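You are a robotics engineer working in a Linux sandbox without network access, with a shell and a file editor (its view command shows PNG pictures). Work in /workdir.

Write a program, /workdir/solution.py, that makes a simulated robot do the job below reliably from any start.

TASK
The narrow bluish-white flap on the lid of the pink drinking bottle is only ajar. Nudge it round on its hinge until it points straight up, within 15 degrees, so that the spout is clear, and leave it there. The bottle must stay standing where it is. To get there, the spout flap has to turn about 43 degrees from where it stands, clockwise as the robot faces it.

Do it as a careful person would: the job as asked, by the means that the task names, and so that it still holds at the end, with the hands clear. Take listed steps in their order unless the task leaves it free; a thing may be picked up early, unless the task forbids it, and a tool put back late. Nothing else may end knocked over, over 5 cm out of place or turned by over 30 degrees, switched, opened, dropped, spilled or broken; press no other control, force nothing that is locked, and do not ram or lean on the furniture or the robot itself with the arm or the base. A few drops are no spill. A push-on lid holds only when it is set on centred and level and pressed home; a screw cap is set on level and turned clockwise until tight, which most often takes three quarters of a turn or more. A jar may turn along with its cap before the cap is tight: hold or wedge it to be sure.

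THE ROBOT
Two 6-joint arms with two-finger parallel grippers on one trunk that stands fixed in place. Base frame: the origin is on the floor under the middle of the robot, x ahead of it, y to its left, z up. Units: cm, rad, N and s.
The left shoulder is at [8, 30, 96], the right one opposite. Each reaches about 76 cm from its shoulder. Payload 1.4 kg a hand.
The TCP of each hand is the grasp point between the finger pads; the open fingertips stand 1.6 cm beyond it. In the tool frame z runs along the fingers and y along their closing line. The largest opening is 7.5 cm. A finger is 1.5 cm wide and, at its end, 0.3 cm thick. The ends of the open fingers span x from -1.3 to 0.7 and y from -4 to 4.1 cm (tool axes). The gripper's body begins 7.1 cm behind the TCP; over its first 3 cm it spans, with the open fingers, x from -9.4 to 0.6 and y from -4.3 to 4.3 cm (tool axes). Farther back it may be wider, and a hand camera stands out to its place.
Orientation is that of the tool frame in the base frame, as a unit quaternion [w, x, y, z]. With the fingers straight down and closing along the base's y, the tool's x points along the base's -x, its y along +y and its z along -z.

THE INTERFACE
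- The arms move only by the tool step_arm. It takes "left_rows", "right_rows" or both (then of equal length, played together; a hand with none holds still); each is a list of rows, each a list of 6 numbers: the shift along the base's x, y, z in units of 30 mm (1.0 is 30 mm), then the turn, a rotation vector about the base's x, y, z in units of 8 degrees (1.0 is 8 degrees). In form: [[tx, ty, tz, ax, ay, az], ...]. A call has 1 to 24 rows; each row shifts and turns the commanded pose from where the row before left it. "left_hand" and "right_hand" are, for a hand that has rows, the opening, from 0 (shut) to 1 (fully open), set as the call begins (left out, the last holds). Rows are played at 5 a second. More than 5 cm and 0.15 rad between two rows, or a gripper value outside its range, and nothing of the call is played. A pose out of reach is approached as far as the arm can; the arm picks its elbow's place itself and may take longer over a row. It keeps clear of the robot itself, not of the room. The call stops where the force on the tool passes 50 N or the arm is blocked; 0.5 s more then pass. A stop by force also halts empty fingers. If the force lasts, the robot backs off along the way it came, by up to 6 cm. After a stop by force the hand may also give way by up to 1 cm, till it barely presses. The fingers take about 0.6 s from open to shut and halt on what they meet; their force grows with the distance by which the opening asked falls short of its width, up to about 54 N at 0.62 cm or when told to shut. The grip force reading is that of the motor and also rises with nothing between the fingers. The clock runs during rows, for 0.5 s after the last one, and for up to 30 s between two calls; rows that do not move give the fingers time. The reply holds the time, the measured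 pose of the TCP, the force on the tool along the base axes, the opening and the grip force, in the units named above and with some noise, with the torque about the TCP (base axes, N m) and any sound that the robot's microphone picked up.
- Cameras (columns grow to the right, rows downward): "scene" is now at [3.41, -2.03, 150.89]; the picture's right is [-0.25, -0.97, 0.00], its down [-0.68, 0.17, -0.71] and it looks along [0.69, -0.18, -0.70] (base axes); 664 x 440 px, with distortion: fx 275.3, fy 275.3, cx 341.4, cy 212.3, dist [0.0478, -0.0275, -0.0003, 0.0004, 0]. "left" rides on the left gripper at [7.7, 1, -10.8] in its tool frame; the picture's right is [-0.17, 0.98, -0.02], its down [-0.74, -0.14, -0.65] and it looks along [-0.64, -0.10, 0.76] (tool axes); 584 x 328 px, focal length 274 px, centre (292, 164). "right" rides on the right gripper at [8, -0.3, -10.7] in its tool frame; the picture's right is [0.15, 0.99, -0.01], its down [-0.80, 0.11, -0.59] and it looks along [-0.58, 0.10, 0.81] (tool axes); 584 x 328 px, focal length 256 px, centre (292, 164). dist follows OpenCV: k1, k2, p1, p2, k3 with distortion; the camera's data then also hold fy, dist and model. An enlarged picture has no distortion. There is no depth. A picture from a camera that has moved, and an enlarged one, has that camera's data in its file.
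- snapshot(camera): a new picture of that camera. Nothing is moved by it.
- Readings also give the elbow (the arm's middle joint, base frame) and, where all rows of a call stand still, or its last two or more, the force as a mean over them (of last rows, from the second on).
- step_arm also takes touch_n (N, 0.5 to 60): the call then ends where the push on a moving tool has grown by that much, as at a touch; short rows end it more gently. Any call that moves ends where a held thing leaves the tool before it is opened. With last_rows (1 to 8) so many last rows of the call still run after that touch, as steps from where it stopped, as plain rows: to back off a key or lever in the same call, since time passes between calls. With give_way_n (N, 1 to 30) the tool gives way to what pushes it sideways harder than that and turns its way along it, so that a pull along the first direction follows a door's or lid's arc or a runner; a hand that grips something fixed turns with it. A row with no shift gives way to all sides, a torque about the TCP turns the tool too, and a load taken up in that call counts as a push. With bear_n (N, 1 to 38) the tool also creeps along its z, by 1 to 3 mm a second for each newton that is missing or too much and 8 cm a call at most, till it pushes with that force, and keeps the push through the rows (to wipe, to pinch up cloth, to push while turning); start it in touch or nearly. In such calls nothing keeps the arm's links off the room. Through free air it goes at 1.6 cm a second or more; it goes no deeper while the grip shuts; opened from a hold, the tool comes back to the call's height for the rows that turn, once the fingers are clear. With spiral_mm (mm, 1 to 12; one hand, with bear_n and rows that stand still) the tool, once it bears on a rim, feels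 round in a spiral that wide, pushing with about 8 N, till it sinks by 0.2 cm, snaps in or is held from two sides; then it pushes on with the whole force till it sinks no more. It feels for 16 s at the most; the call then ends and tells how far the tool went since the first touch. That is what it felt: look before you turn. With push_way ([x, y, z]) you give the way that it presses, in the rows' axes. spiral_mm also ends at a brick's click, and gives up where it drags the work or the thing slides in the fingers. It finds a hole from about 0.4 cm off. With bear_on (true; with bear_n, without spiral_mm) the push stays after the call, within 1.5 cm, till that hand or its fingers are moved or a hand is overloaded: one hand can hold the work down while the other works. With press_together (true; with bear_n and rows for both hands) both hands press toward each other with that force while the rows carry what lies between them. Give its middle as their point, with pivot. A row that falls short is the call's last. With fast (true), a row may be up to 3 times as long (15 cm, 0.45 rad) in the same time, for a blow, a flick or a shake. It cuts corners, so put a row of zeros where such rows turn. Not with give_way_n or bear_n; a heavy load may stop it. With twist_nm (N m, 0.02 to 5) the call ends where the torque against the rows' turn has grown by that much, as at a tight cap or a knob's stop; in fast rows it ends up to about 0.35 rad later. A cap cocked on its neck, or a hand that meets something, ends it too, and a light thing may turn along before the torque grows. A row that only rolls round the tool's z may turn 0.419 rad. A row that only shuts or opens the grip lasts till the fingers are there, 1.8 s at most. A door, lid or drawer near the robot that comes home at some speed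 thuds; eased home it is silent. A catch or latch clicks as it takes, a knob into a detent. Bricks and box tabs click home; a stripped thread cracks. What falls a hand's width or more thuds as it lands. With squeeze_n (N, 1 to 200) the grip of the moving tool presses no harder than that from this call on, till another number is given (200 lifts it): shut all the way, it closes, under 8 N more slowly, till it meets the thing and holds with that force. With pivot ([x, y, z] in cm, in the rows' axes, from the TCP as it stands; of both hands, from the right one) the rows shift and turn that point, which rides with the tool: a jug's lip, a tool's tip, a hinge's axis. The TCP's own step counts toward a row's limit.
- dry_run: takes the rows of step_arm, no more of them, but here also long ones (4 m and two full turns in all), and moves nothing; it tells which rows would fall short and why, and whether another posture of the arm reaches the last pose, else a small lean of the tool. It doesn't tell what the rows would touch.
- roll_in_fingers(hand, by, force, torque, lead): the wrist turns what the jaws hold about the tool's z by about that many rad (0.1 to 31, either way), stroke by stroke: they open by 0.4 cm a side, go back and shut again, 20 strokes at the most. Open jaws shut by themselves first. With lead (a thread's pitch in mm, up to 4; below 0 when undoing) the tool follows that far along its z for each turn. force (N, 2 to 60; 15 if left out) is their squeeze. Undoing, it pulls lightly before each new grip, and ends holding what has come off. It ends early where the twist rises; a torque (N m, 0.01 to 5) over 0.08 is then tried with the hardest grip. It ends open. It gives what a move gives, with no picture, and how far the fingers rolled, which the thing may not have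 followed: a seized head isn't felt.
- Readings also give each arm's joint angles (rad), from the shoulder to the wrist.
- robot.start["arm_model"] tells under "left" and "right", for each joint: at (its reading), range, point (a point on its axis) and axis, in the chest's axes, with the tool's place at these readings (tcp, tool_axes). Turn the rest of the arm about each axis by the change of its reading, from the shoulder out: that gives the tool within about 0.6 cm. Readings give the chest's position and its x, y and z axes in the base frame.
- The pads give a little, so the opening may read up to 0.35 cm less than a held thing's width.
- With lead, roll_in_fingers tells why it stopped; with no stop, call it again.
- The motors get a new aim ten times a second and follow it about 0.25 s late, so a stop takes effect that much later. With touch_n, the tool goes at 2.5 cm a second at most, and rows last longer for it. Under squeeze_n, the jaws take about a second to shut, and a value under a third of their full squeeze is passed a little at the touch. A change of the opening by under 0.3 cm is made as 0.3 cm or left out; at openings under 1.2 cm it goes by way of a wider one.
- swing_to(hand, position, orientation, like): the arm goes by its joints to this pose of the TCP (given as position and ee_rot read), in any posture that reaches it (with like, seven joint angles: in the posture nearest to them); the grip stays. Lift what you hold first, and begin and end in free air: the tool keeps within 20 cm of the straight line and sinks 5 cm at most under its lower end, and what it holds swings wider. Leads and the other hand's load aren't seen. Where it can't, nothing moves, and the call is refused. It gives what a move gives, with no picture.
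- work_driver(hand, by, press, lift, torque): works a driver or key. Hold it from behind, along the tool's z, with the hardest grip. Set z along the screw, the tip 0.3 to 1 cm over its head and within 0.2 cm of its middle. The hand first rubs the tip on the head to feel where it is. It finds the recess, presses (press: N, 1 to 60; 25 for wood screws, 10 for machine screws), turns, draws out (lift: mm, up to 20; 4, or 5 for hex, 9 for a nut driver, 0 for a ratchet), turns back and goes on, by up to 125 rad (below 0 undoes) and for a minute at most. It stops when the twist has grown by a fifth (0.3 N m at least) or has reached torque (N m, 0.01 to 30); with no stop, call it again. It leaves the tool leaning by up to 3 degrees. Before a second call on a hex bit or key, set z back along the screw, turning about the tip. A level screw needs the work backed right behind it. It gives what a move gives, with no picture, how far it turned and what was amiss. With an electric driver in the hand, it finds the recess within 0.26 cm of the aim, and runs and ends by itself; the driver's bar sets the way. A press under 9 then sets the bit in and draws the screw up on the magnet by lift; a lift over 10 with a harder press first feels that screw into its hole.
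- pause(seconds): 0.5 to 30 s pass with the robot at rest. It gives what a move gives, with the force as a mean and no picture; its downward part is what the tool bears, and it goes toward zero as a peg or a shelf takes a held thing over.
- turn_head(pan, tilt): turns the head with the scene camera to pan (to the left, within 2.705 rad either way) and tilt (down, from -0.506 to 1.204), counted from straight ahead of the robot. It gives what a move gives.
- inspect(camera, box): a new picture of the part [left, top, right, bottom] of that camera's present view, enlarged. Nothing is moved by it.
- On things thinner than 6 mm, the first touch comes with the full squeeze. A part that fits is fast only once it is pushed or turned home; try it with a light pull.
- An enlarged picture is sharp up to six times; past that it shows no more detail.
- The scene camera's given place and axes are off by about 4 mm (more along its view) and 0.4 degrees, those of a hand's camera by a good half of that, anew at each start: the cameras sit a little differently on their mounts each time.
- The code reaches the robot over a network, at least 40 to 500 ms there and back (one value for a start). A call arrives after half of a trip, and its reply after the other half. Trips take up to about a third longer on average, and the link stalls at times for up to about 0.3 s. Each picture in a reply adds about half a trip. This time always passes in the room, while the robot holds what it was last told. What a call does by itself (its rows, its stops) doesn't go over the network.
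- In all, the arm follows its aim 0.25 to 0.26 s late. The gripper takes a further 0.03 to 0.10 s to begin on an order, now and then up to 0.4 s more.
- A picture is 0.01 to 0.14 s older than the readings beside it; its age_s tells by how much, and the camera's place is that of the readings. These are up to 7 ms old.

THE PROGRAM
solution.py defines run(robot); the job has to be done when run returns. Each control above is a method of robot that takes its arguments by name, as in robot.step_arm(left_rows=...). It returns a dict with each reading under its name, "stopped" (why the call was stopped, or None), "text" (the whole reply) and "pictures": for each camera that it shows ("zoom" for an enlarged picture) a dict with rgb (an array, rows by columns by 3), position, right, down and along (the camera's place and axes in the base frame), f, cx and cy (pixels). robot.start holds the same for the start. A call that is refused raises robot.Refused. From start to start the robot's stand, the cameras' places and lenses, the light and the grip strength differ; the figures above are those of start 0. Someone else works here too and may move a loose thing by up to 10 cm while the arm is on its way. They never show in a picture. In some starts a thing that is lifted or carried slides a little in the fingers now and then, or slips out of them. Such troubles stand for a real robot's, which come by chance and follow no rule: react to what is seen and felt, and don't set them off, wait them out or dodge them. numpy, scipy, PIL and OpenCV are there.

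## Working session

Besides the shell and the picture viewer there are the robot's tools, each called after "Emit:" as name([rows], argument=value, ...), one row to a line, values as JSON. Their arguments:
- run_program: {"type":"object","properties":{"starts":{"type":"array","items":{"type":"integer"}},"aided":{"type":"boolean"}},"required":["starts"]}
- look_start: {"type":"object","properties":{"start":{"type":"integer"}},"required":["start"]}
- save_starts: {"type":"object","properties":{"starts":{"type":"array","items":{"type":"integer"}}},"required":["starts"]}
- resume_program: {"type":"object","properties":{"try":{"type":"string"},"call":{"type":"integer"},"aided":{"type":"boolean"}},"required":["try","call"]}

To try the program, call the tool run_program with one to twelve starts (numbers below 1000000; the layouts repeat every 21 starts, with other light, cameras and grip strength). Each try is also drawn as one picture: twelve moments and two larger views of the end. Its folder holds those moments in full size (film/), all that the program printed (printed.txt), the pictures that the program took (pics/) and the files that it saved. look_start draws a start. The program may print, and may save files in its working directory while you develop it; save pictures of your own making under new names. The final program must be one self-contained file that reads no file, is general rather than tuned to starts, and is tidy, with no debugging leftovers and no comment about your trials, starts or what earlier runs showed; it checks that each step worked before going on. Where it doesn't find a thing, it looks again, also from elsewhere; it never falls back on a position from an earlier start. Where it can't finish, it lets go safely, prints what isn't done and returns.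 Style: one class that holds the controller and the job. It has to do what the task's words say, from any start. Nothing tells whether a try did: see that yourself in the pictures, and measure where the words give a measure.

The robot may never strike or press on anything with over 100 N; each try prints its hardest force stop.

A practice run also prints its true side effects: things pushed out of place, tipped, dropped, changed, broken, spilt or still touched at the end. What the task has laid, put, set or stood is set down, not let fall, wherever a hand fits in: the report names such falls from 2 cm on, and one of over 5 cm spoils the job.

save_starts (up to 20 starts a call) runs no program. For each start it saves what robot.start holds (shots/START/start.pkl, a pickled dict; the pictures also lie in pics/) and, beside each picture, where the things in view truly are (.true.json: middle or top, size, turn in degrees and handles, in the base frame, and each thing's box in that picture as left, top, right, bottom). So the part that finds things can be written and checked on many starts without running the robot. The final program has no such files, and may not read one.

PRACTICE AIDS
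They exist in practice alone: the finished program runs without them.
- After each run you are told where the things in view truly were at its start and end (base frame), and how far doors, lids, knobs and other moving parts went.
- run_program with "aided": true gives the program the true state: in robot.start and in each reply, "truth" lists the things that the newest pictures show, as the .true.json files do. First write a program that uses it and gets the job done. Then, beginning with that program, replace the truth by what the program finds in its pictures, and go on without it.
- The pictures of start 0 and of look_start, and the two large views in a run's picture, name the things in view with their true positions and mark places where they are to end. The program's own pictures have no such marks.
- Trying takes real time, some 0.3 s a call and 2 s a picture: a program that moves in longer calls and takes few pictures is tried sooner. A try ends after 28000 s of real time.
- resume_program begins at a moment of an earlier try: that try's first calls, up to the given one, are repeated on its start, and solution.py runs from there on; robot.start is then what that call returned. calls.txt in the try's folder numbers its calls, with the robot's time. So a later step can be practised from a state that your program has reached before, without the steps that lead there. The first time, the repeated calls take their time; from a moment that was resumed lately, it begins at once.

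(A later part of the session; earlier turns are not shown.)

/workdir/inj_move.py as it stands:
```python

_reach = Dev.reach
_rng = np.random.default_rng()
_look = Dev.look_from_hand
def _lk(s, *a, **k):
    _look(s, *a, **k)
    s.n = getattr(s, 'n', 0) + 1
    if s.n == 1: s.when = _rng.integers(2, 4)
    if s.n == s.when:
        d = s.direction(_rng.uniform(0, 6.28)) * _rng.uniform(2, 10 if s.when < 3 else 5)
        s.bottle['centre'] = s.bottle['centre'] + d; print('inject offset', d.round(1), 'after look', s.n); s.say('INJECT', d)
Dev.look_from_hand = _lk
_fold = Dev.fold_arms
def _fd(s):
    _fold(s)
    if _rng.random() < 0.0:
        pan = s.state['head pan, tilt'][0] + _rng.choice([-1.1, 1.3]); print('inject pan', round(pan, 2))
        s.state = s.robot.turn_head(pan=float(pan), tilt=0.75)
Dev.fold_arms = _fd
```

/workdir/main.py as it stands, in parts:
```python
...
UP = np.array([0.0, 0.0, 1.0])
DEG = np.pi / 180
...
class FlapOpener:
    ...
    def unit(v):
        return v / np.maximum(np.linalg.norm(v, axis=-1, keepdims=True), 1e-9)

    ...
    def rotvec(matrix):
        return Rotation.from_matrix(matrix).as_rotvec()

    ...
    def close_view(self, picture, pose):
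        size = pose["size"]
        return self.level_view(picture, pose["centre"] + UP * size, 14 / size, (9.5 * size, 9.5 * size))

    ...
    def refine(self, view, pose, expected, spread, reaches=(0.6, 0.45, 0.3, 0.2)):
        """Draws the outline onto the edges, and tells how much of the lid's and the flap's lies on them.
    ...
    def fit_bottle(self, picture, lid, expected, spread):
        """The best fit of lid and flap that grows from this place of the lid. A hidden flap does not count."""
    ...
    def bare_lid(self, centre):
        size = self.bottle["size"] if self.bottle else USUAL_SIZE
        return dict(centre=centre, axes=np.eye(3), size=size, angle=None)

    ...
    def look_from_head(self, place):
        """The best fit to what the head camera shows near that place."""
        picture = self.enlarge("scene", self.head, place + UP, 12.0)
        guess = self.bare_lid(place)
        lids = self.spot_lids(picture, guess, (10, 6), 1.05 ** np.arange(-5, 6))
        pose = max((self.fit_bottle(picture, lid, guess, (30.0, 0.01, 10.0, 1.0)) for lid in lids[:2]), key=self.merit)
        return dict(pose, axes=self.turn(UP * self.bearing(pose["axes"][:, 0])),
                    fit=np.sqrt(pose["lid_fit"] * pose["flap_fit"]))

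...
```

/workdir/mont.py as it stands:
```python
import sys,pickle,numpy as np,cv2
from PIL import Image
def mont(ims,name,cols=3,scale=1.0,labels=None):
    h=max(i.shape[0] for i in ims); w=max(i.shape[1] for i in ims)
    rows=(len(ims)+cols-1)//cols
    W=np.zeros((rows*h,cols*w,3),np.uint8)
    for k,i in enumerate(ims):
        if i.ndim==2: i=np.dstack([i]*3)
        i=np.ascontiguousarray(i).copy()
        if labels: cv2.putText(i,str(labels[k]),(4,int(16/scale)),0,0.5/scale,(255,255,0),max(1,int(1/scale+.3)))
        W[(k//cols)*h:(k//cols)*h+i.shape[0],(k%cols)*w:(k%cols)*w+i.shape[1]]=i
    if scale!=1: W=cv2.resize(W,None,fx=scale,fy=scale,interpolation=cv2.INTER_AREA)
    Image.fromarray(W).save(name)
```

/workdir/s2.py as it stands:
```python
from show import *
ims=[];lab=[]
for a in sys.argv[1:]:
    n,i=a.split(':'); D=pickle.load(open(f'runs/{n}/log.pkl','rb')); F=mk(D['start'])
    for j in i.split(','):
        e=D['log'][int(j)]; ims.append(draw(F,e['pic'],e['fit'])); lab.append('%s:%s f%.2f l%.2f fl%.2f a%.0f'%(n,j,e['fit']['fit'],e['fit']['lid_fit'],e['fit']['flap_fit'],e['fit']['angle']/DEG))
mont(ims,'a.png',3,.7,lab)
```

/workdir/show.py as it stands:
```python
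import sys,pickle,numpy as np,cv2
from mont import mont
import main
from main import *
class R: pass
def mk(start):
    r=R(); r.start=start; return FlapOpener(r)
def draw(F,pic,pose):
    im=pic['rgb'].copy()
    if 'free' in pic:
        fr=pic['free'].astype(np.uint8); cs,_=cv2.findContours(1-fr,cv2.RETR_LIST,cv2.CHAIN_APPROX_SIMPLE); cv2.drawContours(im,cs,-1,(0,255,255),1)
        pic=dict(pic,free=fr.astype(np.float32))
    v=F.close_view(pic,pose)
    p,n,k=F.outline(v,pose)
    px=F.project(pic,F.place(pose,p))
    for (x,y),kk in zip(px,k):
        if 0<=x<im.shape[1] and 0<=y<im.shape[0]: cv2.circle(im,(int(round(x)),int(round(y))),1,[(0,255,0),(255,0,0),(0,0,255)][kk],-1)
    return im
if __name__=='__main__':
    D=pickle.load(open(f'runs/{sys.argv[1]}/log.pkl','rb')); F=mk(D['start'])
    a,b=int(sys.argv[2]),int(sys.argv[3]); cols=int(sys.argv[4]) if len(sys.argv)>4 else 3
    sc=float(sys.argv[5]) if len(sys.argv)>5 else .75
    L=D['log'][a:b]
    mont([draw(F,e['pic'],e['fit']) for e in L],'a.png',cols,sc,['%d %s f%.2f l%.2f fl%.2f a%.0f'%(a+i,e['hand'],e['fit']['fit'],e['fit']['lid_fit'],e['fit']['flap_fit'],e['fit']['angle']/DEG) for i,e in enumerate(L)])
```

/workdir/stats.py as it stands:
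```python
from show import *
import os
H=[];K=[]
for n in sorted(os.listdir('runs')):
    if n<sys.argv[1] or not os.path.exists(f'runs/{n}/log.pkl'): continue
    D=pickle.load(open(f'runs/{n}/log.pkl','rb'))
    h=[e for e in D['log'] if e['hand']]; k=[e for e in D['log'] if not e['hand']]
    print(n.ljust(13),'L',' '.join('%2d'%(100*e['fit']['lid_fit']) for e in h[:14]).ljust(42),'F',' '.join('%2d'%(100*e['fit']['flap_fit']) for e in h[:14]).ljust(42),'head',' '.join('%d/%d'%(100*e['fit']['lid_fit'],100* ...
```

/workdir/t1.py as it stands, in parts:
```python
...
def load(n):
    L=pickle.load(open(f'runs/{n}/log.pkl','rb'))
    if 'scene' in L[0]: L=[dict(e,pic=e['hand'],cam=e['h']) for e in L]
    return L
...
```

Emit:
run_program(starts=[24,45,73,105,111,18,19], aided=true)

```text
start 24: the program ran to its end; ended at 54 s after 33 calls; force stops 0; side effects: none; picture: runs/015_start24/film.png
truly, at the start (base frame, cm): spout flap middle [76.5, -7.6, 104.6], turned to 40.0 degrees (shut 0.0, open 130.0); brown pine cone middle [32.3, -44.6, 82.7], turned 50.0 degrees; white bauble middle [35.9, -47.5, 83.1], turned 50.0 degrees; round clear sticker middle [57.6, -24.7, 81.0], turned -131.0 degrees; twine ball middle [38.9, -49.6, 82.8], turned -130.0 degrees; small yellow backing sheet middle [58.5, -37.1, 80.8], its own corners [[63.9, -19.2, 80.8], [39.9, -40.0, 80.8], [53.0, -55.1, 80.8], [77.1, -34.3, 80.8]], 100% lying open; round clear sticker middle [60.6, -26.5, 81.0], turned -131.0 degrees; round clear sticker middle [59.5, -21.4, 81.0], turned -131.0 degrees; round clear sticker middle [62.6, -23.3, 81.0], turned -131.0 degrees; bare yellow backing sheet middle [64.2, -25.1, 80.9], its own corners [[57.9, -6.9, 80.7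], [49.5, -37.6, 80.9], [70.5, -43.3, 80.9], [78.9, -12.6, 80.8]], 100% lying open; clear lid middle [31.0, -54.8, 83.3], turned -130.0 degrees; bare yellow backing sheet middle [65.2, -27.2, 80.9], its own corners [[61.6, -8.2, 80.8], [48.8, -37.3, 80.9], [68.7, -46.1, 80.9], [81.6, -17.0, 80.8]], 100% lying open; lidded gift tray middle [31.0, -54.8, 82.9], turned -130.0 degrees; bare yellow backing sheet middle [65.5, -27.5, 80.8], its own corners [[63.8, -8.3, 80.8], [48.2, -36.0, 80.8], [67.2, -46.7, 80.9], [82.8, -18.9, 80.8]], 100% lying open; bare yellow backing sheet middle [66.1, -28.2, 80.8], its own corners [[67.2, -9.0, 80.8], [47.8, -34.2, 80.8], [65.0, -47.5, 80.8], [84.4, -22.3, 80.8]], 100% lying open; brown pine cone middle [50.9, -56.7, 82.7], turned 53.0 degrees
truly, at the end (base frame, cm): spout flap middle [74.0, -5.5, 105.7], turned to 91.8 degrees (shut 0.0, open 130.0); round clear sticker middle [60.6, -26.5, 81.0], turned -131.0 degrees; round clear sticker middle [62.6, -23.3, 81.0], turned -131.0 degrees; small yellow backing sheet middle [58.5, -37.1, 80.8], its own corners [[63.9, -19.2, 80.8], [39.9, -40.0, 80.8], [53.0, -55.1, 80.8], [77.1, -34.3, 80.8]], 100% lying open; bare yellow backing sheet middle [64.2, -25.1, 80.9], its own corners [[57.9, -6.9, 80.7], [49.5, -37.6, 80.9], [70.5, -43.3, 80.9], [78.9, -12.6, 80.8]], 100% lying open; bare yellow backing sheet middle [65.2, -27.2, 80.9], its own corners [[61.6, -8.2, 80.8], [48.8, -37.3, 80.9], [68.7, -46.1, 80.9], [81.6, -17.0, 80.8]], 100% lying open; bare yellow backing sheet middle [65.5, -27.5, 80.8], its own corners [[63.8, -8.3, 80.8], [48.2, -36.0, 80.8], [67.2, -46.7, 80.9], [82.8, -18.9, 80.8]], 100% lying open; bare yellow backing sheet middle [66.1, -28.2, 80.8],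 its own corners [[67.2, -9.0, 80.8], [47.8, -34.2, 80.8], [65.0, -47.5, 80.8], [84.4, -22.3, 80.8]], 100% lying open; yellow sticker sheet middle [67.8, -21.4, 80.9], its own corners [[66.7, -2.2, 80.8], [50.3, -29.5, 81.2], [68.9, -40.7, 81.1], [85.3, -13.4, 80.8]], 100% lying open; clear lid middle [31.0, -54.8, 83.3], turned -130.0 degrees; lidded gift tray middle [31.0, -54.8, 82.9], turned -130.0 degrees; pink wrist strap middle [72.0, -5.0, 89.9], its own corners [[72.8, -4.4, 97.4], [71.9, -5.8, 97.4], [72.4, -6.1, 97.2], [73.2, -4.7, 97.2]], 18% lying open; pink bottle lid middle [76.4, -7.6, 92.4], turned -131.0 degrees; pink drinking bottle middle [76.4, -7.7, 90.5], turned -131.0 degrees
truly, parts that move: spout flap turns from 0 (shut) to 130 (open) degrees: 40 at the start, 40 to 91.8 on the way, 91.8 at the end
Done: the flap stands at 91 degrees and the hands are clear.
right skew 29 pitch 8 ov 0.4 spare 1.5 cost 7.2 | size 0.988/0.996 moved 0.1 minfit 0.62 0.50 maxerr 0.80

start 45: the program ran to its end; ended at 61 s after 37 calls; force stops 0; side effects: none; picture: runs/015_start45/film.png
truly, at the start (base frame, cm): spout flap middle [76.5, -7.6, 104.6], turned to 40.0 degrees (shut 0.0, open 130.0); brown pine cone middle [32.3, -44.6, 82.7], turned 50.0 degrees; white bauble middle [35.9, -47.5, 83.1], turned 50.0 degrees; round clear sticker middle [57.6, -24.7, 81.0], turned -131.0 degrees; small yellow backing sheet middle [58.5, -37.1, 80.8], its own corners [[63.9, -19.2, 80.8], [39.9, -40.0, 80.8], [53.0, -55.1, 80.8], [77.1, -34.3, 80.8]], 100% lying open; round clear sticker middle [60.6, -26.5, 81.0], turned -131.0 degrees; round clear sticker middle [62.6, -23.3, 81.0], turned -131.0 degrees; bare yellow backing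 sheet middle [64.2, -25.1, 80.9], its own corners [[57.9, -6.9, 80.7], [49.5, -37.6, 80.9], [70.5, -43.3, 80.9], [78.9, -12.6, 80.8]], 100% lying open; clear lid middle [31.0, -54.8, 83.3], turned -130.0 degrees; bare yellow backing sheet middle [65.2, -27.2, 80.9], its own corners [[61.6, -8.2, 80.8], [48.8, -37.3, 80.9], [68.7, -46.1, 80.9], [81.6, -17.0, 80.8]], 100% lying open; lidded gift tray middle [31.0, -54.8, 82.9], turned -130.0 degrees; bare yellow backing sheet middle [65.5, -27.5, 80.8], its own corners [[63.8, -8.3, 80.8], [48.2, -36.0, 80.8], [67.2, -46.7, 80.9], [82.8, -18.9, 80.8]], 100% lying open; bare yellow backing sheet middle [66.1, -28.2, 80.8], its own corners [[67.2, -9.0, 80.8], [47.8, -34.2, 80.8], [65.0, -47.5, 80.8], [84.4, -22.3, 80.8]], 100% lying open; yellow sticker sheet middle [67.8, -21.4, 80.9], its own corners [[66.7, -2.2, 80.8], [50.3, -29.5, 81.2], [68.9, -40.7, 81.1], [85.3, -13.4, 80.8]], 100% lying open; round clear sticker middle [66.4, -16.8, 81.0], turned -131.0 degrees; boxwood sprig middle [45.5, -63.7, 82.7], turned 143.0 degrees
truly, at the end (base frame, cm): spout flap middle [73.9, -5.4, 105.7], turned to 93.9 degrees (shut 0.0, open 130.0); small yellow backing sheet middle [58.5, -37.1, 80.8], its own corners [[63.9, -19.2, 80.8], [39.9, -40.0, 80.8], [53.0, -55.1, 80.8], [77.1, -34.3, 80.8]], 100% lying open; bare yellow backing sheet middle [64.2, -25.1, 80.9], its own corners [[57.9, -6.9, 80.7], [49.5, -37.6, 80.9], [70.5, -43.3, 80.9], [78.9, -12.6, 80.8]], 100% lying open; bare yellow backing sheet middle [65.2, -27.2, 80.9], its own corners [[61.6, -8.2, 80.8], [48.8, -37.3, 80.9], [68.7, -46.1, 80.9], [81.6, -17.0, 80.8]], 100% lying open; bare yellow backing sheet middle [65.5, -27.5, 80.8], its own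 corners [[63.8, -8.3, 80.8], [48.2, -36.0, 80.8], [67.2, -46.7, 80.9], [82.8, -18.9, 80.8]], 100% lying open; round clear sticker middle [66.4, -16.8, 81.0], turned -131.0 degrees; bare yellow backing sheet middle [66.1, -28.2, 80.8], its own corners [[67.2, -9.0, 80.8], [47.8, -34.2, 80.8], [65.0, -47.5, 80.8], [84.4, -22.3, 80.8]], 100% lying open; yellow sticker sheet middle [67.8, -21.4, 80.9], its own corners [[66.7, -2.2, 80.8], [50.3, -29.5, 81.2], [68.9, -40.7, 81.1], [85.3, -13.4, 80.8]], 100% lying open; clear lid middle [31.0, -54.8, 83.3], turned -130.0 degrees; brown pine cone middle [37.2, -55.2, 82.7], turned -50.0 degrees; pink wrist strap middle [72.0, -4.9, 89.9], its own corners [[72.8, -4.4, 97.4], [71.9, -5.8, 97.4], [72.4, -6.0, 97.2], [73.2, -4.7, 97.2]], 18% lying open; lidded gift tray middle [31.0, -54.8, 82.9], turned -130.0 degrees; pink bottle lid middle [76.4, -7.6, 92.4], turned -131.0 degrees; pink drinking bottle middle [76.4, -7.6, 90.6], turned -131.0 degrees; brown pine cone middle [50.9, -56.7, 82.7], turned 53.0 degrees; frosted pine cone middle [32.9, -60.5, 82.7], turned -30.0 degrees
truly, parts that move: spout flap turns from 0 (shut) to 130 (open) degrees: 40 at the start, 40 to 93.9 on the way, 93.9 at the end
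Done: the flap stands at 96 degrees and the hands are clear.
right skew 28 pitch 8 ov 0.9 spare 1.1 cost 5.0 | size 0.987/0.986 moved 0.0 minfit 0.75 0.70 maxerr 0.63

start 73: the program ran to its end; ended at 60 s after 33 calls; force stops 0; side effects: none; picture: runs/015_start73/film.png
truly, at the start (base frame, cm): spout flap middle [68.5, -15.6, 105.4], turned to 49.2 degrees (shut 0.0, open 130.0); round clear sticker middle [48.8, -31.6, 81.3], turned -135.0 degrees; round clear sticker middle [50.9, -28.5, 81.3], turned -135.0 degrees; round clear sticker middle [51.7, -33.6, 81.3], turned -135.0 degrees; round clear sticker middle [53.8, -30.5, 81.3], turned -135.0 degrees; round clear sticker middle [53.1, -25.4, 81.3], turned -135.0 degrees; bare yellow backing sheet middle [55.3, -32.5, 81.2], its own corners [[50.3, -13.9, 81.0], [39.8, -44.0, 81.3], [60.4, -51.2, 81.2], [70.9, -21.0, 81.1]], 100% lying open; round clear sticker middle [56.0, -27.5, 81.3], turned -135.0 degrees; small yellow backing sheet middle [48.7, -44.1, 81.1], its own corners [[55.5, -26.5, 81.1], [30.0, -45.6, 81.1], [42.0, -61.7, 81.1], [67.5, -42.6, 81.1]], 100% lying open; bare yellow backing sheet middle [56.2, -34.6, 81.2], its own corners [[54.0, -15.4, 81.1], [39.1, -43.6, 81.2], [58.4, -53.8, 81.2], [73.3, -25.6, 81.1]], 100% lying open; bare yellow backing sheet middle [56.4, -34.9, 81.2], its own corners [[56.1, -15.6, 81.1], [38.6, -42.3, 81.2], [56.8, -54.3, 81.2], [74.3, -27.6, 81.1]], 100% lying open; round clear sticker middle [55.2, -22.3, 81.3], turned -135.0 degrees; bare yellow backing sheet middle [57.0, -35.7, 81.1], its own corners [[59.5, -16.6, 81.1], [38.3, -40.4, 81.1], [54.6, -54.9, 81.1], [75.8, -31.1, 81.1]], 100% lying open; round clear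 sticker middle [58.1, -24.4, 81.3], turned -135.0 degrees; yellow sticker sheet middle [59.2, -29.0, 81.2], its own corners [[59.4, -9.7, 81.1], [41.1, -35.8, 81.5], [59.0, -48.4, 81.5], [77.3, -22.2, 81.1]], 100% lying open; brown pine cone middle [21.7, -52.8, 83.0], turned 50.0 degrees
truly, at the end (base frame, cm): spout flap middle [66.6, -13.7, 106.1], turned to 90.3 degrees (shut 0.0, open 130.0); bare yellow backing sheet middle [55.3, -32.5, 81.2], its own corners [[50.3, -13.9, 81.0], [39.8, -44.0, 81.3], [60.4, -51.2, 81.2], [70.9, -21.0, 81.1]], 100% lying open; bare yellow backing sheet middle [56.2, -34.6, 81.2], its own corners [[54.0, -15.4, 81.1], [39.1, -43.6, 81.2], [58.4, -53.8, 81.2], [73.3, -25.6, 81.1]], 100% lying open; bare yellow backing sheet middle [56.4, -34.9, 81.2], its own corners [[56.1, -15.6, 81.1], [38.6, -42.3, 81.2], [56.8, -54.3, 81.2], [74.3, -27.6, 81.1]], 100% lying open; yellow sticker sheet middle [59.2, -29.0, 81.2], its own corners [[59.4, -9.7, 81.1], [41.1, -35.8, 81.5], [59.0, -48.4, 81.5], [77.3, -22.2, 81.1]], 100% lying open; bare yellow backing sheet middle [57.0, -35.7, 81.1], its own corners [[59.5, -16.6, 81.1], [38.3, -40.4, 81.1], [54.6, -54.9, 81.1], [75.8, -31.1, 81.1]], 100% lying open; small yellow backing sheet middle [48.7, -44.1, 81.1], its own corners [[55.5, -26.5, 81.1], [30.0, -45.6, 81.1], [42.0, -61.7, 81.1], [67.5, -42.6, 81.1]], 100% lying open; pink wrist strap middle [64.6, -12.9, 90.2], its own corners [[65.4, -12.4, 97.8], [64.4, -13.7, 97.8], [64.9, -14.0, 97.6], [65.8, -12.7, 97.6]], 18% lying open; pink bottle lid middle [68.8, -15.9, 92.7], turned -135.0 degrees; pink drinking bottle middle [68.7, -15.9, 90.9], turned -135.0 degrees; brown pine cone middle [39.8, -63.1, 83.0], turned 49.0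 degrees; brown pine cone middle [26.6, -63.4, 83.0], turned -50.0 degrees; sealed gift box middle [69.1, -56.0, 96.9], turned -132.0 degrees; sealed gift box middle [68.4, -56.0, 92.4], turned -136.0 degrees; sealed gift box middle [69.0, -56.8, 101.4], turned -133.0 degrees; white bauble middle [43.4, -66.1, 83.4], turned 49.0 degrees
truly, parts that move: spout flap turns from 0 (shut) to 130 (open) degrees: 49.2 at the start, 49.2 to 90.3 on the way, 90.3 at the end
Done: the flap stands at 89 degrees and the hands are clear.
right skew -0 pitch -12 ov 0.9 spare 2.3 cost -2.3 | size 0.990/0.994 moved 0.1 minfit 0.72 0.67 maxerr 0.60

start 105: the program ran to its end; ended at 56 s after 32 calls; force stops 0; side effects: none; picture: runs/015_start105/film.png
truly, at the start (base frame, cm): spout flap middle [75.2, 5.6, 105.7], turned to 47.3 degrees (shut 0.0, open 130.0); price label middle [62.0, 50.5, 81.5], turned -37.0 degrees; misprinted price label middle [69.9, 44.5, 81.5], turned -37.0 degrees; label backing card middle [67.2, 49.1, 81.4], turned -37.0 degrees; caution label middle [64.5, 53.7, 81.5], turned -37.0 degrees; pink drinking bottle middle [75.3, 5.9, 91.2], turned -6.0 degrees; pink bottle lid middle [75.3, 5.9, 93.0], turned -6.0 degrees
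truly, at the end (base frame, cm): spout flap middle [74.9, 2.6, 106.5], turned to 93.0 degrees (shut 0.0, open 130.0); pink bottle lid middle [75.3, 5.9, 93.0], turned -6.0 degrees; pink drinking bottle middle [75.3, 5.9, 91.2], turned -6.0 degrees; pink wrist strap middle [75.6, 0.7, 90.6], its own corners [[74.7, 1.0, 98.1], [76.3, 1.1, 98.1], [76.3, 1.6, 97.9], [74.7, 1.6, 97.9]], 18% lying open
truly, parts that move: spout flap turns from 0 (shut) to 130 (open) degrees: 47.3 at the start, 47.3 to 93 on the way, 93 at the end
Done: the flap stands at 93 degrees and the hands are clear.
left skew -10 pitch -2 ov 0.9 spare 1.7 cost -1.8 | size 1.010/1.000 moved 0.0 minfit 0.66 0.54 maxerr 0.67

start 111: the program ran to its end; ended at 49 s after 34 calls; force stops 0; side effects: none; picture: runs/015_start111/film.png
truly, at the start (base frame, cm): spout flap middle [76.6, -3.9, 102.6], turned to 40.0 degrees (shut 0.0, open 130.0); price label middle [50.2, 35.1, 79.2], turned 22.0 degrees; caution label middle [48.7, 38.8, 79.2], turned 22.0 degrees; price label middle [54.7, 36.9, 79.2], turned 22.0 degrees; label backing card middle [54.0, 38.7, 79.2], turned 22.0 degrees; caution label middle [53.2, 40.6, 79.2], turned 22.0 degrees; brown pine cone middle [55.0, 53.8, 81.0], turned 177.0 degrees; twine ball middle [55.1, 62.0, 81.1], turned -3.0 degrees; birch log middle [59.2, 59.9, 81.1], turned -3.0 degrees; boxwood sprig middle [63.4, 56.9, 81.0], turned 87.0 degrees; birch log middle [61.7, 60.0, 81.1], turned -3.0 degrees; part-filled gift tray middle [63.8, 58.8, 81.3], turned -3.0 degrees; brown pine cone middle [60.5, 64.0, 81.0], turned 77.0 degrees; pink wrist strap middle [77.3, -9.0, 88.1], its own corners [[76.4, -8.7, 95.5], [78.0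, -8.6, 95.5], [77.9, -8.0, 95.3], [76.4, -8.2, 95.3]], 18% lying open
truly, at the end (base frame, cm): spout flap middle [76.5, -7.2, 103.7], turned to 94.0 degrees (shut 0.0, open 130.0); price label middle [50.2, 35.1, 79.2], turned 22.0 degrees; caution label middle [48.7, 38.8, 79.2], turned 22.0 degrees; price label middle [54.7, 36.9, 79.2], turned 22.0 degrees; label backing card middle [54.0, 38.7, 79.2], turned 22.0 degrees; caution label middle [53.2, 40.6, 79.2], turned 22.0 degrees; misprinted price label middle [59.2, 38.7, 79.2], turned 22.0 degrees; caution label middle [57.7, 42.4, 79.2], turned 22.0 degrees; brown pine cone middle [55.0, 53.8, 81.0], turned 177.0 degrees; twine ball middle [55.1, 62.0, 81.1], turned -3.0 degrees; birch log middle [59.2, 59.9, 81.1], turned -3.0 degrees; pink bottle lid middle [76.7, -4.0, 90.5], turned -2.0 degrees; boxwood sprig middle [63.4, 56.9, 81.0], turned 87.0 degrees; pink wrist strap middle [77.3, -9.0, 88.1], its own corners [[76.4, -8.7, 95.5], [78.0, -8.5, 95.5], [77.9, -8.0, 95.3], [76.4, -8.2, 95.3]], 18% lying open; birch log middle [61.7, 60.0, 81.1], turned -3.0 degrees; pink drinking bottle middle [76.7, -4.0, 88.7], turned -2.0 degrees
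truly, parts that move: spout flap turns from 0 (shut) to 130 (open) degrees: 40 at the start, 40 to 94 on the way, 94 at the end
Done: the flap stands at 93 degrees and the hands are clear.
right skew 20 pitch 8 ov 0.9 spare 1.6 cost 1.8 | size 0.949/0.973 moved 0.1 minfit 0.68 0.62 maxerr 0.96

start 18: the program ran to its end; ended at 57 s after 34 calls; force stops 0; side effects: none; picture: runs/015_start18/film.png
truly, at the start (base frame, cm): spout flap middle [70.4, -8.0, 91.8], turned to 45.9 degrees (shut 0.0, open 130.0); price label middle [53.6, 30.1, 70.7], turned -34.0 degrees; brown pine cone middle [52.5, 41.9, 72.3], turned 174.0 degrees; caution label middle [55.6, 33.1, 70.7], turned -34.0 degrees; price label middle [57.2, 27.7, 70.7], turned -34.0 degrees; label backing card middle [58.2, 29.2, 70.6], turned -34.0 degrees; caution label middle [59.2, 30.7, 70.7], turned -34.0 degrees; misprinted price label middle [60.7, 25.3, 70.7], turned -34.0 degrees; twine ball middle [53.0, 49.2, 72.4], turned -7.0 degrees; birch log middle [56.5, 47.1, 72.4], turned -6.0 degrees; caution label middle [62.7, 28.2, 70.7], turned -34.0 degrees; part-filled gift tray middle [60.6, 45.9, 72.5], turned -6.0 degrees; brown pine cone middle [57.9, 50.6, 72.3], turned 74.0 degrees; pink wrist strap middle [70.9, -12.3, 78.6], its own corners [[70.2, -12.0, 85.2], [71.6, -11.9, 85.2], [71.5, -11.4, 85.0], [70.1, -11.6, 85.0]], 18% lying open; pink bottle lid middle [70.5, -7.8, 80.8], turned -3.0 degrees; pink drinking bottle middle [70.5, -7.8, 79.2], turned -3.0 degrees
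truly, at the end (base frame, cm): spout flap middle [70.2, -10.6, 92.5], turned to 91.9 degrees (shut 0.0, open 130.0); price label middle [53.6, 30.1, 70.7], turned -34.0 degrees; brown pine cone middle [52.5, 41.9, 72.3], turned 174.0 degrees; caution label middle [55.6, 33.1, 70.7], turned -34.0 degrees; price label middle [57.2, 27.7, 70.7], turned -34.0 degrees; label backing card middle [58.2, 29.2, 70.6], turned -34.0 degrees; pink bottle lid middle [70.5, -7.8, 80.8], turned -3.0 degrees; caution label middle [59.2, 30.7, 70.7], turned -34.0 degrees; twine ball middle [53.0, 49.2, 72.4], turned -7.0 degrees; misprinted price label middle [60.7, 25.3, 70.7], turned -34.0 degrees; birch log middle [56.5, 47.1, 72.4], turned -6.0 degrees; boxwood sprig middle [60.1, 44.2, 72.2], turned 84.0 degrees; caution label middle [62.7, 28.2, 70.7], turned -34.0 degrees; birch log middle [58.7, 47.0, 72.4], turned -6.0 degrees; part-filled gift tray middle [60.6, 45.9, 72.5], turned -6.0 degrees; brown pine cone middle [57.9, 50.6, 72.3], turned 74.0 degrees
truly, parts that move: spout flap turns from 0 (shut) to 130 (open) degrees: 45.9 at the start, 45.9 to 91.9 on the way, 91.9 at the end
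Done: the flap stands at 91 degrees and the hands are clear.
right skew 1 pitch -12 ov 0.9 spare 5.3 cost -2.4 | size 0.860/0.874 moved 0.0 minfit 0.71 0.61 maxerr 0.78

start 19: the program ran to its end; ended at 50 s after 34 calls; force stops 0; side effects: none; picture: runs/015_start19/film.png
truly, at the start (base frame, cm): spout flap middle [68.8, 6.3, 91.9], turned to 40.0 degrees (shut 0.0, open 130.0); caution label middle [45.5, 35.3, 70.9], turned 58.0 degrees; price label middle [48.6, 33.4, 70.9], turned 58.0 degrees; caution label middle [47.8, 39.0, 70.9], turned 58.0 degrees; label backing card middle [49.4, 38.0, 70.9], turned 58.0 degrees; price label middle [50.9, 37.1, 70.9], turned 58.0 degrees; caution label middle [50.1, 42.7, 70.9], turned 58.0 degrees; misprinted price label middle [53.2, 40.8, 70.9], turned 58.0 degrees; brown pine cone middle [42.1, 50.6, 72.5], turned -163.0 degrees; boxwood sprig middle [48.2, 55.8, 72.5], turned 107.0 degrees; birch log middle [43.8, 57.0, 72.6], turned 17.0 degrees; twine ball middle [39.7, 57.5, 72.6], turned 17.0 degrees; birch log middle [45.8, 57.8, 72.6], turned 17.0 degrees; part-filled gift tray middle [48.0, 57.5, 72.7], turned 17.0 degrees; brown pine cone middle [43.6, 60.8, 72.5], turned 97.0 degrees; pink bottle lid middle [68.8, 6.2, 81.1], turned 5.0 degrees
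truly, at the end (base frame, cm): spout flap middle [69.0, 3.5, 92.9], turned to 90.9 degrees (shut 0.0, open 130.0); caution label middle [45.5, 35.3, 70.9], turned 58.0 degrees; price label middle [48.6, 33.4, 70.9], turned 58.0 degrees; pink bottle lid middle [68.8, 6.3, 81.0], turned 5.0 degrees; caution label middle [47.8, 39.0, 70.9], turned 58.0 degrees; label backing card middle [49.4, 38.0, 70.9], turned 58.0 degrees; price label middle [50.9, 37.1, 70.9], turned 58.0 degrees; pink drinking bottle middle [68.8, 6.3, 79.5], turned 5.0 degrees; caution label middle [50.1, 42.7, 70.9], turned 58.0 degrees; misprinted price label middle [53.2, 40.8, 70.9], turned 58.0 degrees; brown pine cone middle [42.1, 50.6, 72.5], turned -163.0 degrees; pink wrist strap middle [70.0, 1.8, 78.9], its own corners [[69.2, 2.0, 85.5], [70.5, 2.3, 85.5], [70.4, 2.8, 85.3], [69.0, 2.5, 85.3]], 18% lying open
truly, parts that move: spout flap turns from 0 (shut) to 130 (open) degrees: 40 at the start, 40 to 90.9 on the way, 90.9 at the end
Done: the flap stands at 91 degrees and the hands are clear.
left skew -18 pitch -12 ov 0.9 spare 8.8 cost -2.9 | size 0.879/0.874 moved 0.1 minfit 0.70 0.63 maxerr 0.62
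```

```bash
cd /workdir && python stats.py 015 && sed -i 's/_rng.integers(2, 4)/3/; s/d = s.direction(_rng.uniform(0, 6.28)) \* _rng.uniform(2, 10 if s.when < 3 else 5)/d = s.direction(_rng.uniform(-1.2, 1.2)) * _rng.uniform(2.5, 4.5)/' inj_move.py && cat main.py devwrap.py inj_move.py > solution.py && python -c "import solution"
```

```text
015_start105  L 82 83 86 91 90 89 88 93 93 90 89           F 54 64 69 67 68 66 69 74 67 80 74           head 89/68 90/67 84/87
015_start111  L 70 84 83 85 87 85 79 78 81 83 72 82        F 83 78 81 72 79 82 82 84 76 61 64 64        head 81/75 80/75 82/77
015_start18   L 79 79 81 87 87 88 87 89 86 85 83 80        F 80 71 69 61 63 71 71 83 68 61 60 62        head 87/72 87/77 87/80
015_start19   L 80 78 82 87 87 85 78 82 91 84 89 86        F 62 73 78 75 72 71 77 75 83 81 82 84        head 90/66 89/67 88/76
015_start24   L 66 77 75 88 89 82 79 81 90 87 90           F 73 49 72 83 71 82 79 81 83 74 83           head 56/47 78/81 77/85 83/79
015_start45   L 77 82 89 91 86 81 75 79 90 93 93           F 74 70 75 82 79 81 75 79 82 78 78           head 55/46 78/85 81/82 56/55 56/68 56/44 83/63
015_start73   L 79 74 75 91 87 92 90 86 91 77 78           F 74 70 73 76 75 74 79 66 80 74 80           head 53/50 79/86 81/84 81/78
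```

Emit:
run_program(starts=[13,44,42], aided=true)

```text
start 13: the program ran to its end; ended at 76 s after 46 calls; force stops 0; side effects: none; picture: runs/016_start13/film.png
truly, at the start (base frame, cm): spout flap middle [71.4, -9.4, 94.5], turned to 40.0 degrees (shut 0.0, open 130.0); caution label middle [52.5, 22.5, 73.0], turned 45.0 degrees; brown pine cone middle [54.0, 39.9, 74.7], turned 162.0 degrees; caution label middle [55.6, 25.6, 73.0], turned 45.0 degrees; label backing card middle [56.9, 24.3, 73.0], turned 45.0 degrees; price label middle [55.1, 19.9, 73.0], turned 45.0 degrees; caution label middle [58.8, 28.8, 73.0], turned 45.0 degrees; price label middle [58.2, 23.0, 73.0], turned 45.0 degrees; misprinted price label middle [61.4, 26.2, 73.0], turned 45.0 degrees; twine ball middle [56.1, 47.1, 74.8], turned -19.0 degrees; boxwood sprig middle [62.2, 40.6, 74.6], turned 72.0 degrees; part-filled gift tray middle [63.0, 42.2, 74.9], turned -18.0 degrees; white bauble middle [71.2, 41.9, 75.1], turned 162.0 degrees; pink wrist strap middle [71.8, -14.1, 81.2], its own corners [[71.0, -13.8, 88.0], [72.5, -13.7, 88.0], [72.4, -13.2, 87.8], [71.0, -13.3, 87.8]], 18% lying open; pink bottle lid middle [71.4, -9.5, 83.4], turned -4.0 degrees; pink drinking bottle middle [71.4, -9.5, 81.8], turned -4.0 degrees
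truly, at the end (base frame, cm): spout flap middle [71.2, -12.3, 95.5], turned to 91.2 degrees (shut 0.0, open 130.0); brown pine cone middle [54.0, 39.9, 74.7], turned 162.0 degrees; caution label middle [52.5, 22.5, 73.0], turned 45.0 degrees; caution label middle [55.6, 25.6, 73.0], turned 45.0 degrees; label backing card middle [56.9, 24.3, 73.0], turned 45.0 degrees; price label middle [55.1, 19.9, 73.0], turned 45.0 degrees; caution label middle [58.8, 28.8, 73.0], turned 45.0 degrees; price label middle [58.2, 23.0, 73.0], turned 45.0 degrees; twine ball middle [56.1, 47.1, 74.8], turned -19.0 degrees; misprinted price label middle [61.4, 26.2, 73.0], turned 45.0 degrees; birch log middle [59.2, 44.2, 74.8], turned -18.0 degrees; boxwood sprig middle [62.2, 40.6, 74.6], turned 72.0 degrees; birch log middle [61.4, 43.7, 74.8], turned -18.0 degrees; part-filled gift tray middle [63.0, 42.2, 74.9], turned -18.0 degrees; pink bottle lid middle [71.4, -9.4, 83.4], turned -4.0 degrees; pink wrist strap middle [71.8, -14.1, 81.2], its own corners [[71.0, -13.8, 88.0], [72.5, -13.7, 88.0], [72.4, -13.2, 87.8], [71.0, -13.3, 87.8]], 18% lying open
truly, parts that move: spout flap turns from 0 (shut) to 130 (open) degrees: 40 at the start, 40 to 91.2 on the way, 91.2 at the end
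inject offset [2.6 0.9 0. ] after look 3
Drawing back to look again: the bottle is no longer where it was.
Done: the flap stands at 91 degrees and the hands are clear.
right skew -0 pitch -12 ov 0.9 spare 1.9 cost -2.4 | size 0.921/0.888 moved 0.1 minfit 0.67 0.54 maxerr 0.57

start 44: the program ran to its end; ended at 68 s after 46 calls; force stops 0; side effects: none; picture: runs/016_start44/film.png
truly, at the start (base frame, cm): spout flap middle [70.5, 2.2, 100.7], turned to 40.0 degrees (shut 0.0, open 130.0); caution label middle [52.8, 44.2, 77.6], turned 10.0 degrees; label backing card middle [57.9, 43.1, 77.5], turned 10.0 degrees; brown pine cone middle [51.3, 59.0, 79.3], turned 176.0 degrees; boxwood sprig middle [59.7, 61.8, 79.3], turned 86.0 degrees; birch log middle [55.6, 64.9, 79.4], turned -4.0 degrees; birch log middle [58.0, 64.9, 79.4], turned -4.0 degrees; part-filled gift tray middle [60.1, 63.7, 79.6], turned -4.0 degrees; pink wrist strap middle [71.0, -2.9, 86.3], its own corners [[70.2, -2.6, 93.7], [71.7, -2.4, 93.7], [71.7, -1.9, 93.5], [70.1, -2.0, 93.5]], 18% lying open; pink drinking bottle middle [70.6, 2.1, 87.0], turned -4.0 degrees; pink bottle lid middle [70.6, 2.1, 88.7], turned -4.0 degrees
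truly, at the end (base frame, cm): spout flap middle [70.3, -0.9, 101.8], turned to 90.7 degrees (shut 0.0, open 130.0); pink bottle lid middle [70.6, 2.1, 88.7], turned -4.0 degrees; caution label middle [52.8, 44.2, 77.6], turned 10.0 degrees; pink drinking bottle middle [70.6, 2.1, 87.0], turned -4.0 degrees; label backing card middle [57.9, 43.1, 77.5], turned 10.0 degrees; pink wrist strap middle [71.0, -2.9, 86.3], its own corners [[70.2, -2.6, 93.7], [71.7, -2.4, 93.7], [71.7, -1.9, 93.5], [70.1, -2.1, 93.5]], 18% lying open
truly, parts that move: spout flap turns from 0 (shut) to 130 (open) degrees: 40 at the start, 40 to 90.7 on the way, 90.7 at the end
inject offset [ 2.9 -1.6  0. ] after look 3
Drawing back to look again: the bottle is no longer where it was.
Done: the flap stands at 91 degrees and the hands are clear.
left skew -13 pitch -12 ov 0.9 spare 3.6 cost -3.0 | size 0.965/0.967 moved 0.1 minfit 0.62 0.48 maxerr 0.54

start 42: the program ran to its end; ended at 82 s after 44 calls; force stops 0; side effects: none; picture: runs/016_start42/film.png
truly, at the start (base frame, cm): spout flap middle [75.2, 5.6, 105.7], turned to 47.3 degrees (shut 0.0, open 130.0); price label middle [62.0, 50.5, 81.5], turned -37.0 degrees; label backing card middle [67.2, 49.1, 81.4], turned -37.0 degrees; caution label middle [64.5, 53.7, 81.5], turned -37.0 degrees; pink drinking bottle middle [75.3, 5.9, 91.2], turned -6.0 degrees; pink bottle lid middle [75.3, 5.9, 93.0], turned -6.0 degrees
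truly, at the end (base frame, cm): spout flap middle [74.9, 2.8, 106.5], turned to 90.3 degrees (shut 0.0, open 130.0); pink bottle lid middle [75.3, 5.9, 93.0], turned -6.0 degrees; pink drinking bottle middle [75.3, 5.9, 91.2], turned -6.0 degrees; pink wrist strap middle [75.6, 0.7, 90.6], its own corners [[74.7, 1.0, 98.1], [76.3, 1.1, 98.1], [76.3, 1.6, 97.9], [74.7, 1.6, 97.9]], 18% lying open
truly, parts that move: spout flap turns from 0 (shut) to 130 (open) degrees: 47.3 at the start, 47.3 to 90.3 on the way, 90.3 at the end
inject offset [ 2.5 -0.2  0. ] after look 3
Drawing back to look again: the bottle is no longer where it was.
Done: the flap stands at 90 degrees and the hands are clear.
left skew -11 pitch 3 ov 0.9 spare 2.2 cost -1.4 | size 1.005/1.008 moved 0.0 minfit 0.68 0.54 maxerr 0.70
```

```bash
cd /workdir && grep head runs/015_start45/log.txt; python s2.py 015_start45:0,2,-4,-3,-2,-1
```

```text
   head fit 0.51 lid 0.56 flap 0.47 ang 12.3 true 40.0 moved 0.0 dyaw 155.5
   head fit 0.82 lid 0.78 flap 0.86 ang 44.1 true 40.0 moved 0.0 dyaw -2.8
   head fit 0.82 lid 0.82 flap 0.83 ang 44.1 true 40.0 moved 0.0 dyaw -3.1
   head fit 0.56 lid 0.57 flap 0.56 ang 96.4 true 93.9 moved 0.0 dyaw 0.4
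   head fit 0.62 lid 0.57 flap 0.69 ang 92.5 true 93.9 moved 0.0 dyaw -4.0
   head fit 0.50 lid 0.56 flap 0.45 ang 12.7 true 93.9 moved 0.0 dyaw 168.6
   head fit 0.73 lid 0.84 flap 0.64 ang 95.8 true 93.9 moved 0.0 dyaw 4.1
```

View /workdir/a.png

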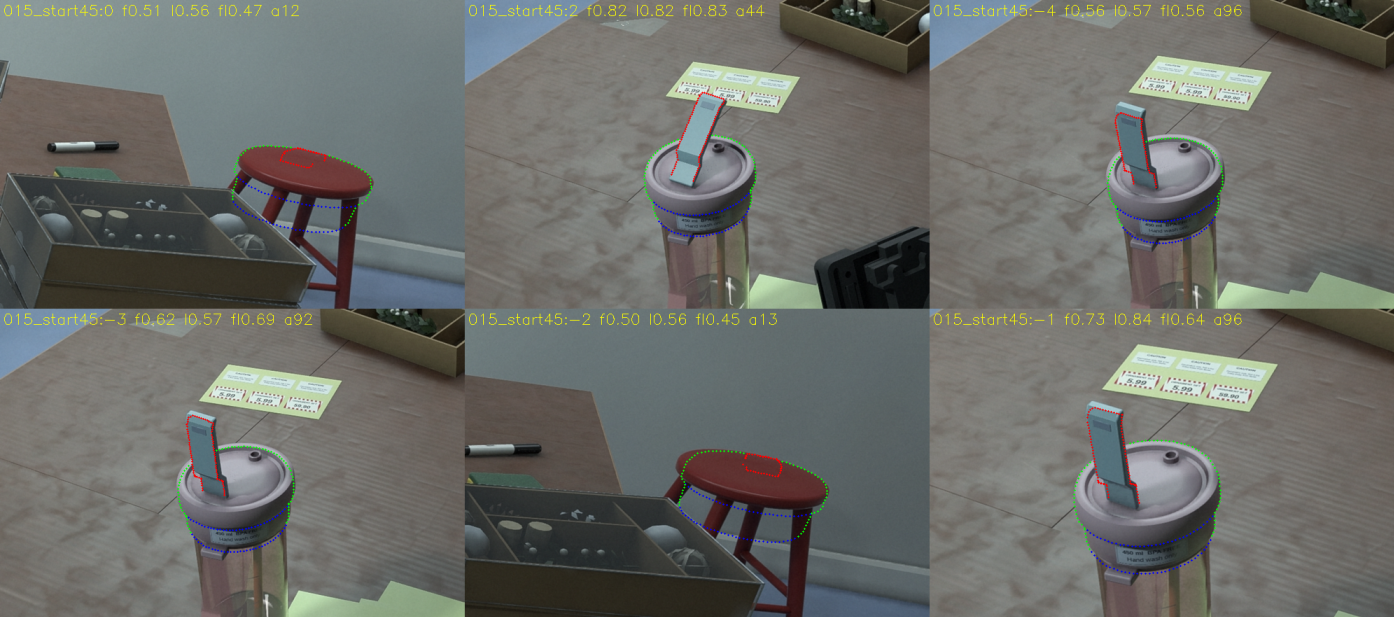

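```bash
cd /workdir && cat > t7.py <<'EOF'
from show import *
import os,time
from multiprocessing import Pool
cv2.setNumThreads(1)
def go(n):
    D=pickle.load(open(f'runs/{n}/log.pkl','rb')); F=mk(D['start']); o=[]; rng=np.random.default_rng(0)
    for i,e in enumerate(D['log']):
        f=e['fit']; T=e['T']
        if e['hand'] or not T: continue
        pic=e['pic']; F.enlarge=lambda *a:pic; t=time.process_time()
        p=F.look_from_head(f['centre']+rng.normal(size=3)*1.5); t=time.process_time()-t
        off=np.linalg.norm(np.cross(T['centre']-pic['position'],F.unit(p['centre']-pic['position'])))
        o.append((off,p['fit'],p['lid_fit'],p['flap_fit'],(p['angle']-T['angle'])/DEG,T['angle']/DEG,F.rotvec(p['axes']@T['axes'].T)[2]/DEG,t,n,i))
    return o
if __name__=='__main__':
    with Pool(2) as P: R=sum(P.map(go,[n for n in sorted(os.listdir('runs')) if n>=sys.argv[1] and os.path.exists(f'runs/{n}/log.pkl')]),[])
    np.set_printoptions(precision=2,suppress=True,linewidth=200)
    G=[r for r in R if r[0]<3]; B=[r for r in R if r[0]>=3]
    print(len(G),len(B),'off fit lid flap dang ang dyaw t')
    for r in sorted(G,key=lambda r:r[1])[:5]: print(np.array(r[:8]),r[8:])
    for r in sorted(G,key=lambda r:-abs(r[4])*(r[5]>70))[:3]: print('A',np.array(r[:8]),r[8:])
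    for r in sorted(B,key=lambda r:-r[1])[:3]: print('B',np.array(r[:8]),r[8:])
EOF
OMP_NUM_THREADS=1 python t7.py 011
python - <<'EOF'
s=open('main.py').read()
def rep(a,b):
    global s
    assert s.count(a)==1,(s.count(a),a)
    s=s.replace(a,b)
rep('''        guess = self.bare_lid(place)
''','''        guess, spread = self.bare_lid(place), (30.0, 0.01, 10.0, 1.0)
''')
rep('''        pose = max((self.fit_bottle(picture, lid, guess, (30.0, 0.01, 10.0, 1.0)) for lid in lids[:2]), key=self.merit)
''','''        pose = max((self.fit_bottle(picture, lid, guess, spread) for lid in lids[:2]), key=self.merit)
        view, ray = self.close_view(picture, pose), pose["centre"] - picture["position"]
        nearby = [dict(pose, centre=pose["centre"] + higher * UP + farther * ray)
                  for higher in (-0.4, 0.0, 0.4) for farther in (-0.04, 0.0, 0.04)]
        pose = max((self.refine(view, other, guess, spread, reaches=(0.2,)) for other in nearby), key=self.merit)
''')
open('main.py','w').write(s)
EOF
OMP_NUM_THREADS=1 python t7.py 011
```

```text
132 31 off fit lid flap dang ang dyaw t
[ 0.61  0.54  0.57  0.52  3.42 93.9   5.57  0.32] ('015_start45', 15)
[ 0.41  0.71  0.8   0.63  1.89 93.9   4.18  0.32] ('015_start45', 17)
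[ 0.41  0.73  0.84  0.64  1.79 93.9   4.16  0.32] ('015_start45', 14)
[ 0.98  0.75  0.78  0.72  0.11 40.   -1.86  0.31] ('013_start27', 1)
[ 0.71  0.75  0.86  0.66  0.11 47.3  -1.77  0.31] ('013_start21', 1)
A [ 0.61  0.54  0.57  0.52  3.42 93.9   5.57  0.32] ('015_start45', 15)
A [ 0.87  0.78  0.81  0.76 -1.96 93.9  -3.99  0.33] ('011_start3', 15)
A [ 0.41  0.71  0.8   0.63  1.89 93.9   4.18  0.32] ('015_start45', 17)
B [ 65.92   0.54   0.59   0.5  -28.63  40.   155.79   0.31] ('015_start24', 0)
B [ 62.13   0.54   0.54   0.54 -36.46  49.2  151.34   0.3 ] ('015_start73', 0)
B [ 66.76   0.52   0.59   0.47 -27.58  40.   154.97   0.32] ('011_start3', 0)
132 31 off fit lid flap dang ang dyaw t
[ 0.41  0.71  0.82  0.62  2.12 93.9   4.4   0.39] ('015_start45', 17)
[ 0.41  0.72  0.82  0.64  1.9  93.9   4.26  0.4 ] ('015_start45', 14)
[ 0.41  0.73  0.82  0.65  1.84 93.9   4.15  0.4 ] ('015_start45', 15)
[ 0.99  0.75  0.8   0.71  0.33 40.   -1.64  0.42] ('013_start27', 0)
[ 0.98  0.76  0.79  0.73  0.11 40.   -1.75  0.41] ('013_start27', 1)
A [ 0.41  0.71  0.82  0.62  2.12 93.9   4.4   0.39] ('015_start45', 17)
A [ 0.41  0.72  0.82  0.64  1.9  93.9   4.26  0.4 ] ('015_start45', 14)
A [ 0.87  0.8   0.83  0.77 -1.88 93.9  -4.    0.41] ('011_start3', 15)
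B [ 65.9    0.54   0.57   0.52 -28.29  40.   156.49   0.39] ('015_start24', 0)
B [ 62.14   0.51   0.51   0.52 -36.47  49.2  146.01   0.39] ('015_start73', 0)
B [ 66.74   0.51   0.58   0.46 -27.8   40.   157.14   0.39] ('011_start3', 0)
```

```bash
cd /workdir && (cat main.py; printf '\nSURE_FIT = FAIR_FIT = 2\n') > solution.py && python -c "import solution"
```

```text
(no output)
```

Emit:
run_program(starts=[0], aided=true)

```text
start 0: the program ran to its end; ended at 60 s after 69 calls; force stops 0; side effects: none; picture: runs/017_start0/film.png
truly, at the start (base frame, cm): spout flap middle [75.2, 5.6, 105.7], turned to 47.3 degrees (shut 0.0, open 130.0); price label middle [62.0, 50.5, 81.5], turned -37.0 degrees; label backing card middle [67.2, 49.1, 81.4], turned -37.0 degrees; caution label middle [64.5, 53.7, 81.5], turned -37.0 degrees; pink drinking bottle middle [75.3, 5.9, 91.2], turned -6.0 degrees; pink bottle lid middle [75.3, 5.9, 93.0], turned -6.0 degrees
truly, at the end (base frame, cm): spout flap middle [75.2, 5.6, 105.7], turned to 47.3 degrees (shut 0.0, open 130.0); price label middle [62.0, 50.5, 81.5], turned -37.0 degrees; price label middle [66.0, 47.5, 81.5], turned -37.0 degrees; caution label middle [64.5, 53.7, 81.5], turned -37.0 degrees; label backing card middle [67.2, 49.1, 81.4], turned -37.0 degrees; misprinted price label middle [69.9, 44.5, 81.5], turned -37.0 degrees; caution label middle [68.5, 50.7, 81.5], turned -37.0 degrees; brown pine cone middle [61.4, 65.7, 83.3], turned 167.0 degrees; caution label middle [72.4, 47.7, 81.5], turned -37.0 degrees
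truly, parts that move: spout flap turns from 0 (shut) to 130 (open) degrees: 47.3 at the start, 47.3 to 47.3 on the way, 47.3 at the end
Not done: the flap has not been seen upright; the bottle with its flap is nowhere to be seen.
```

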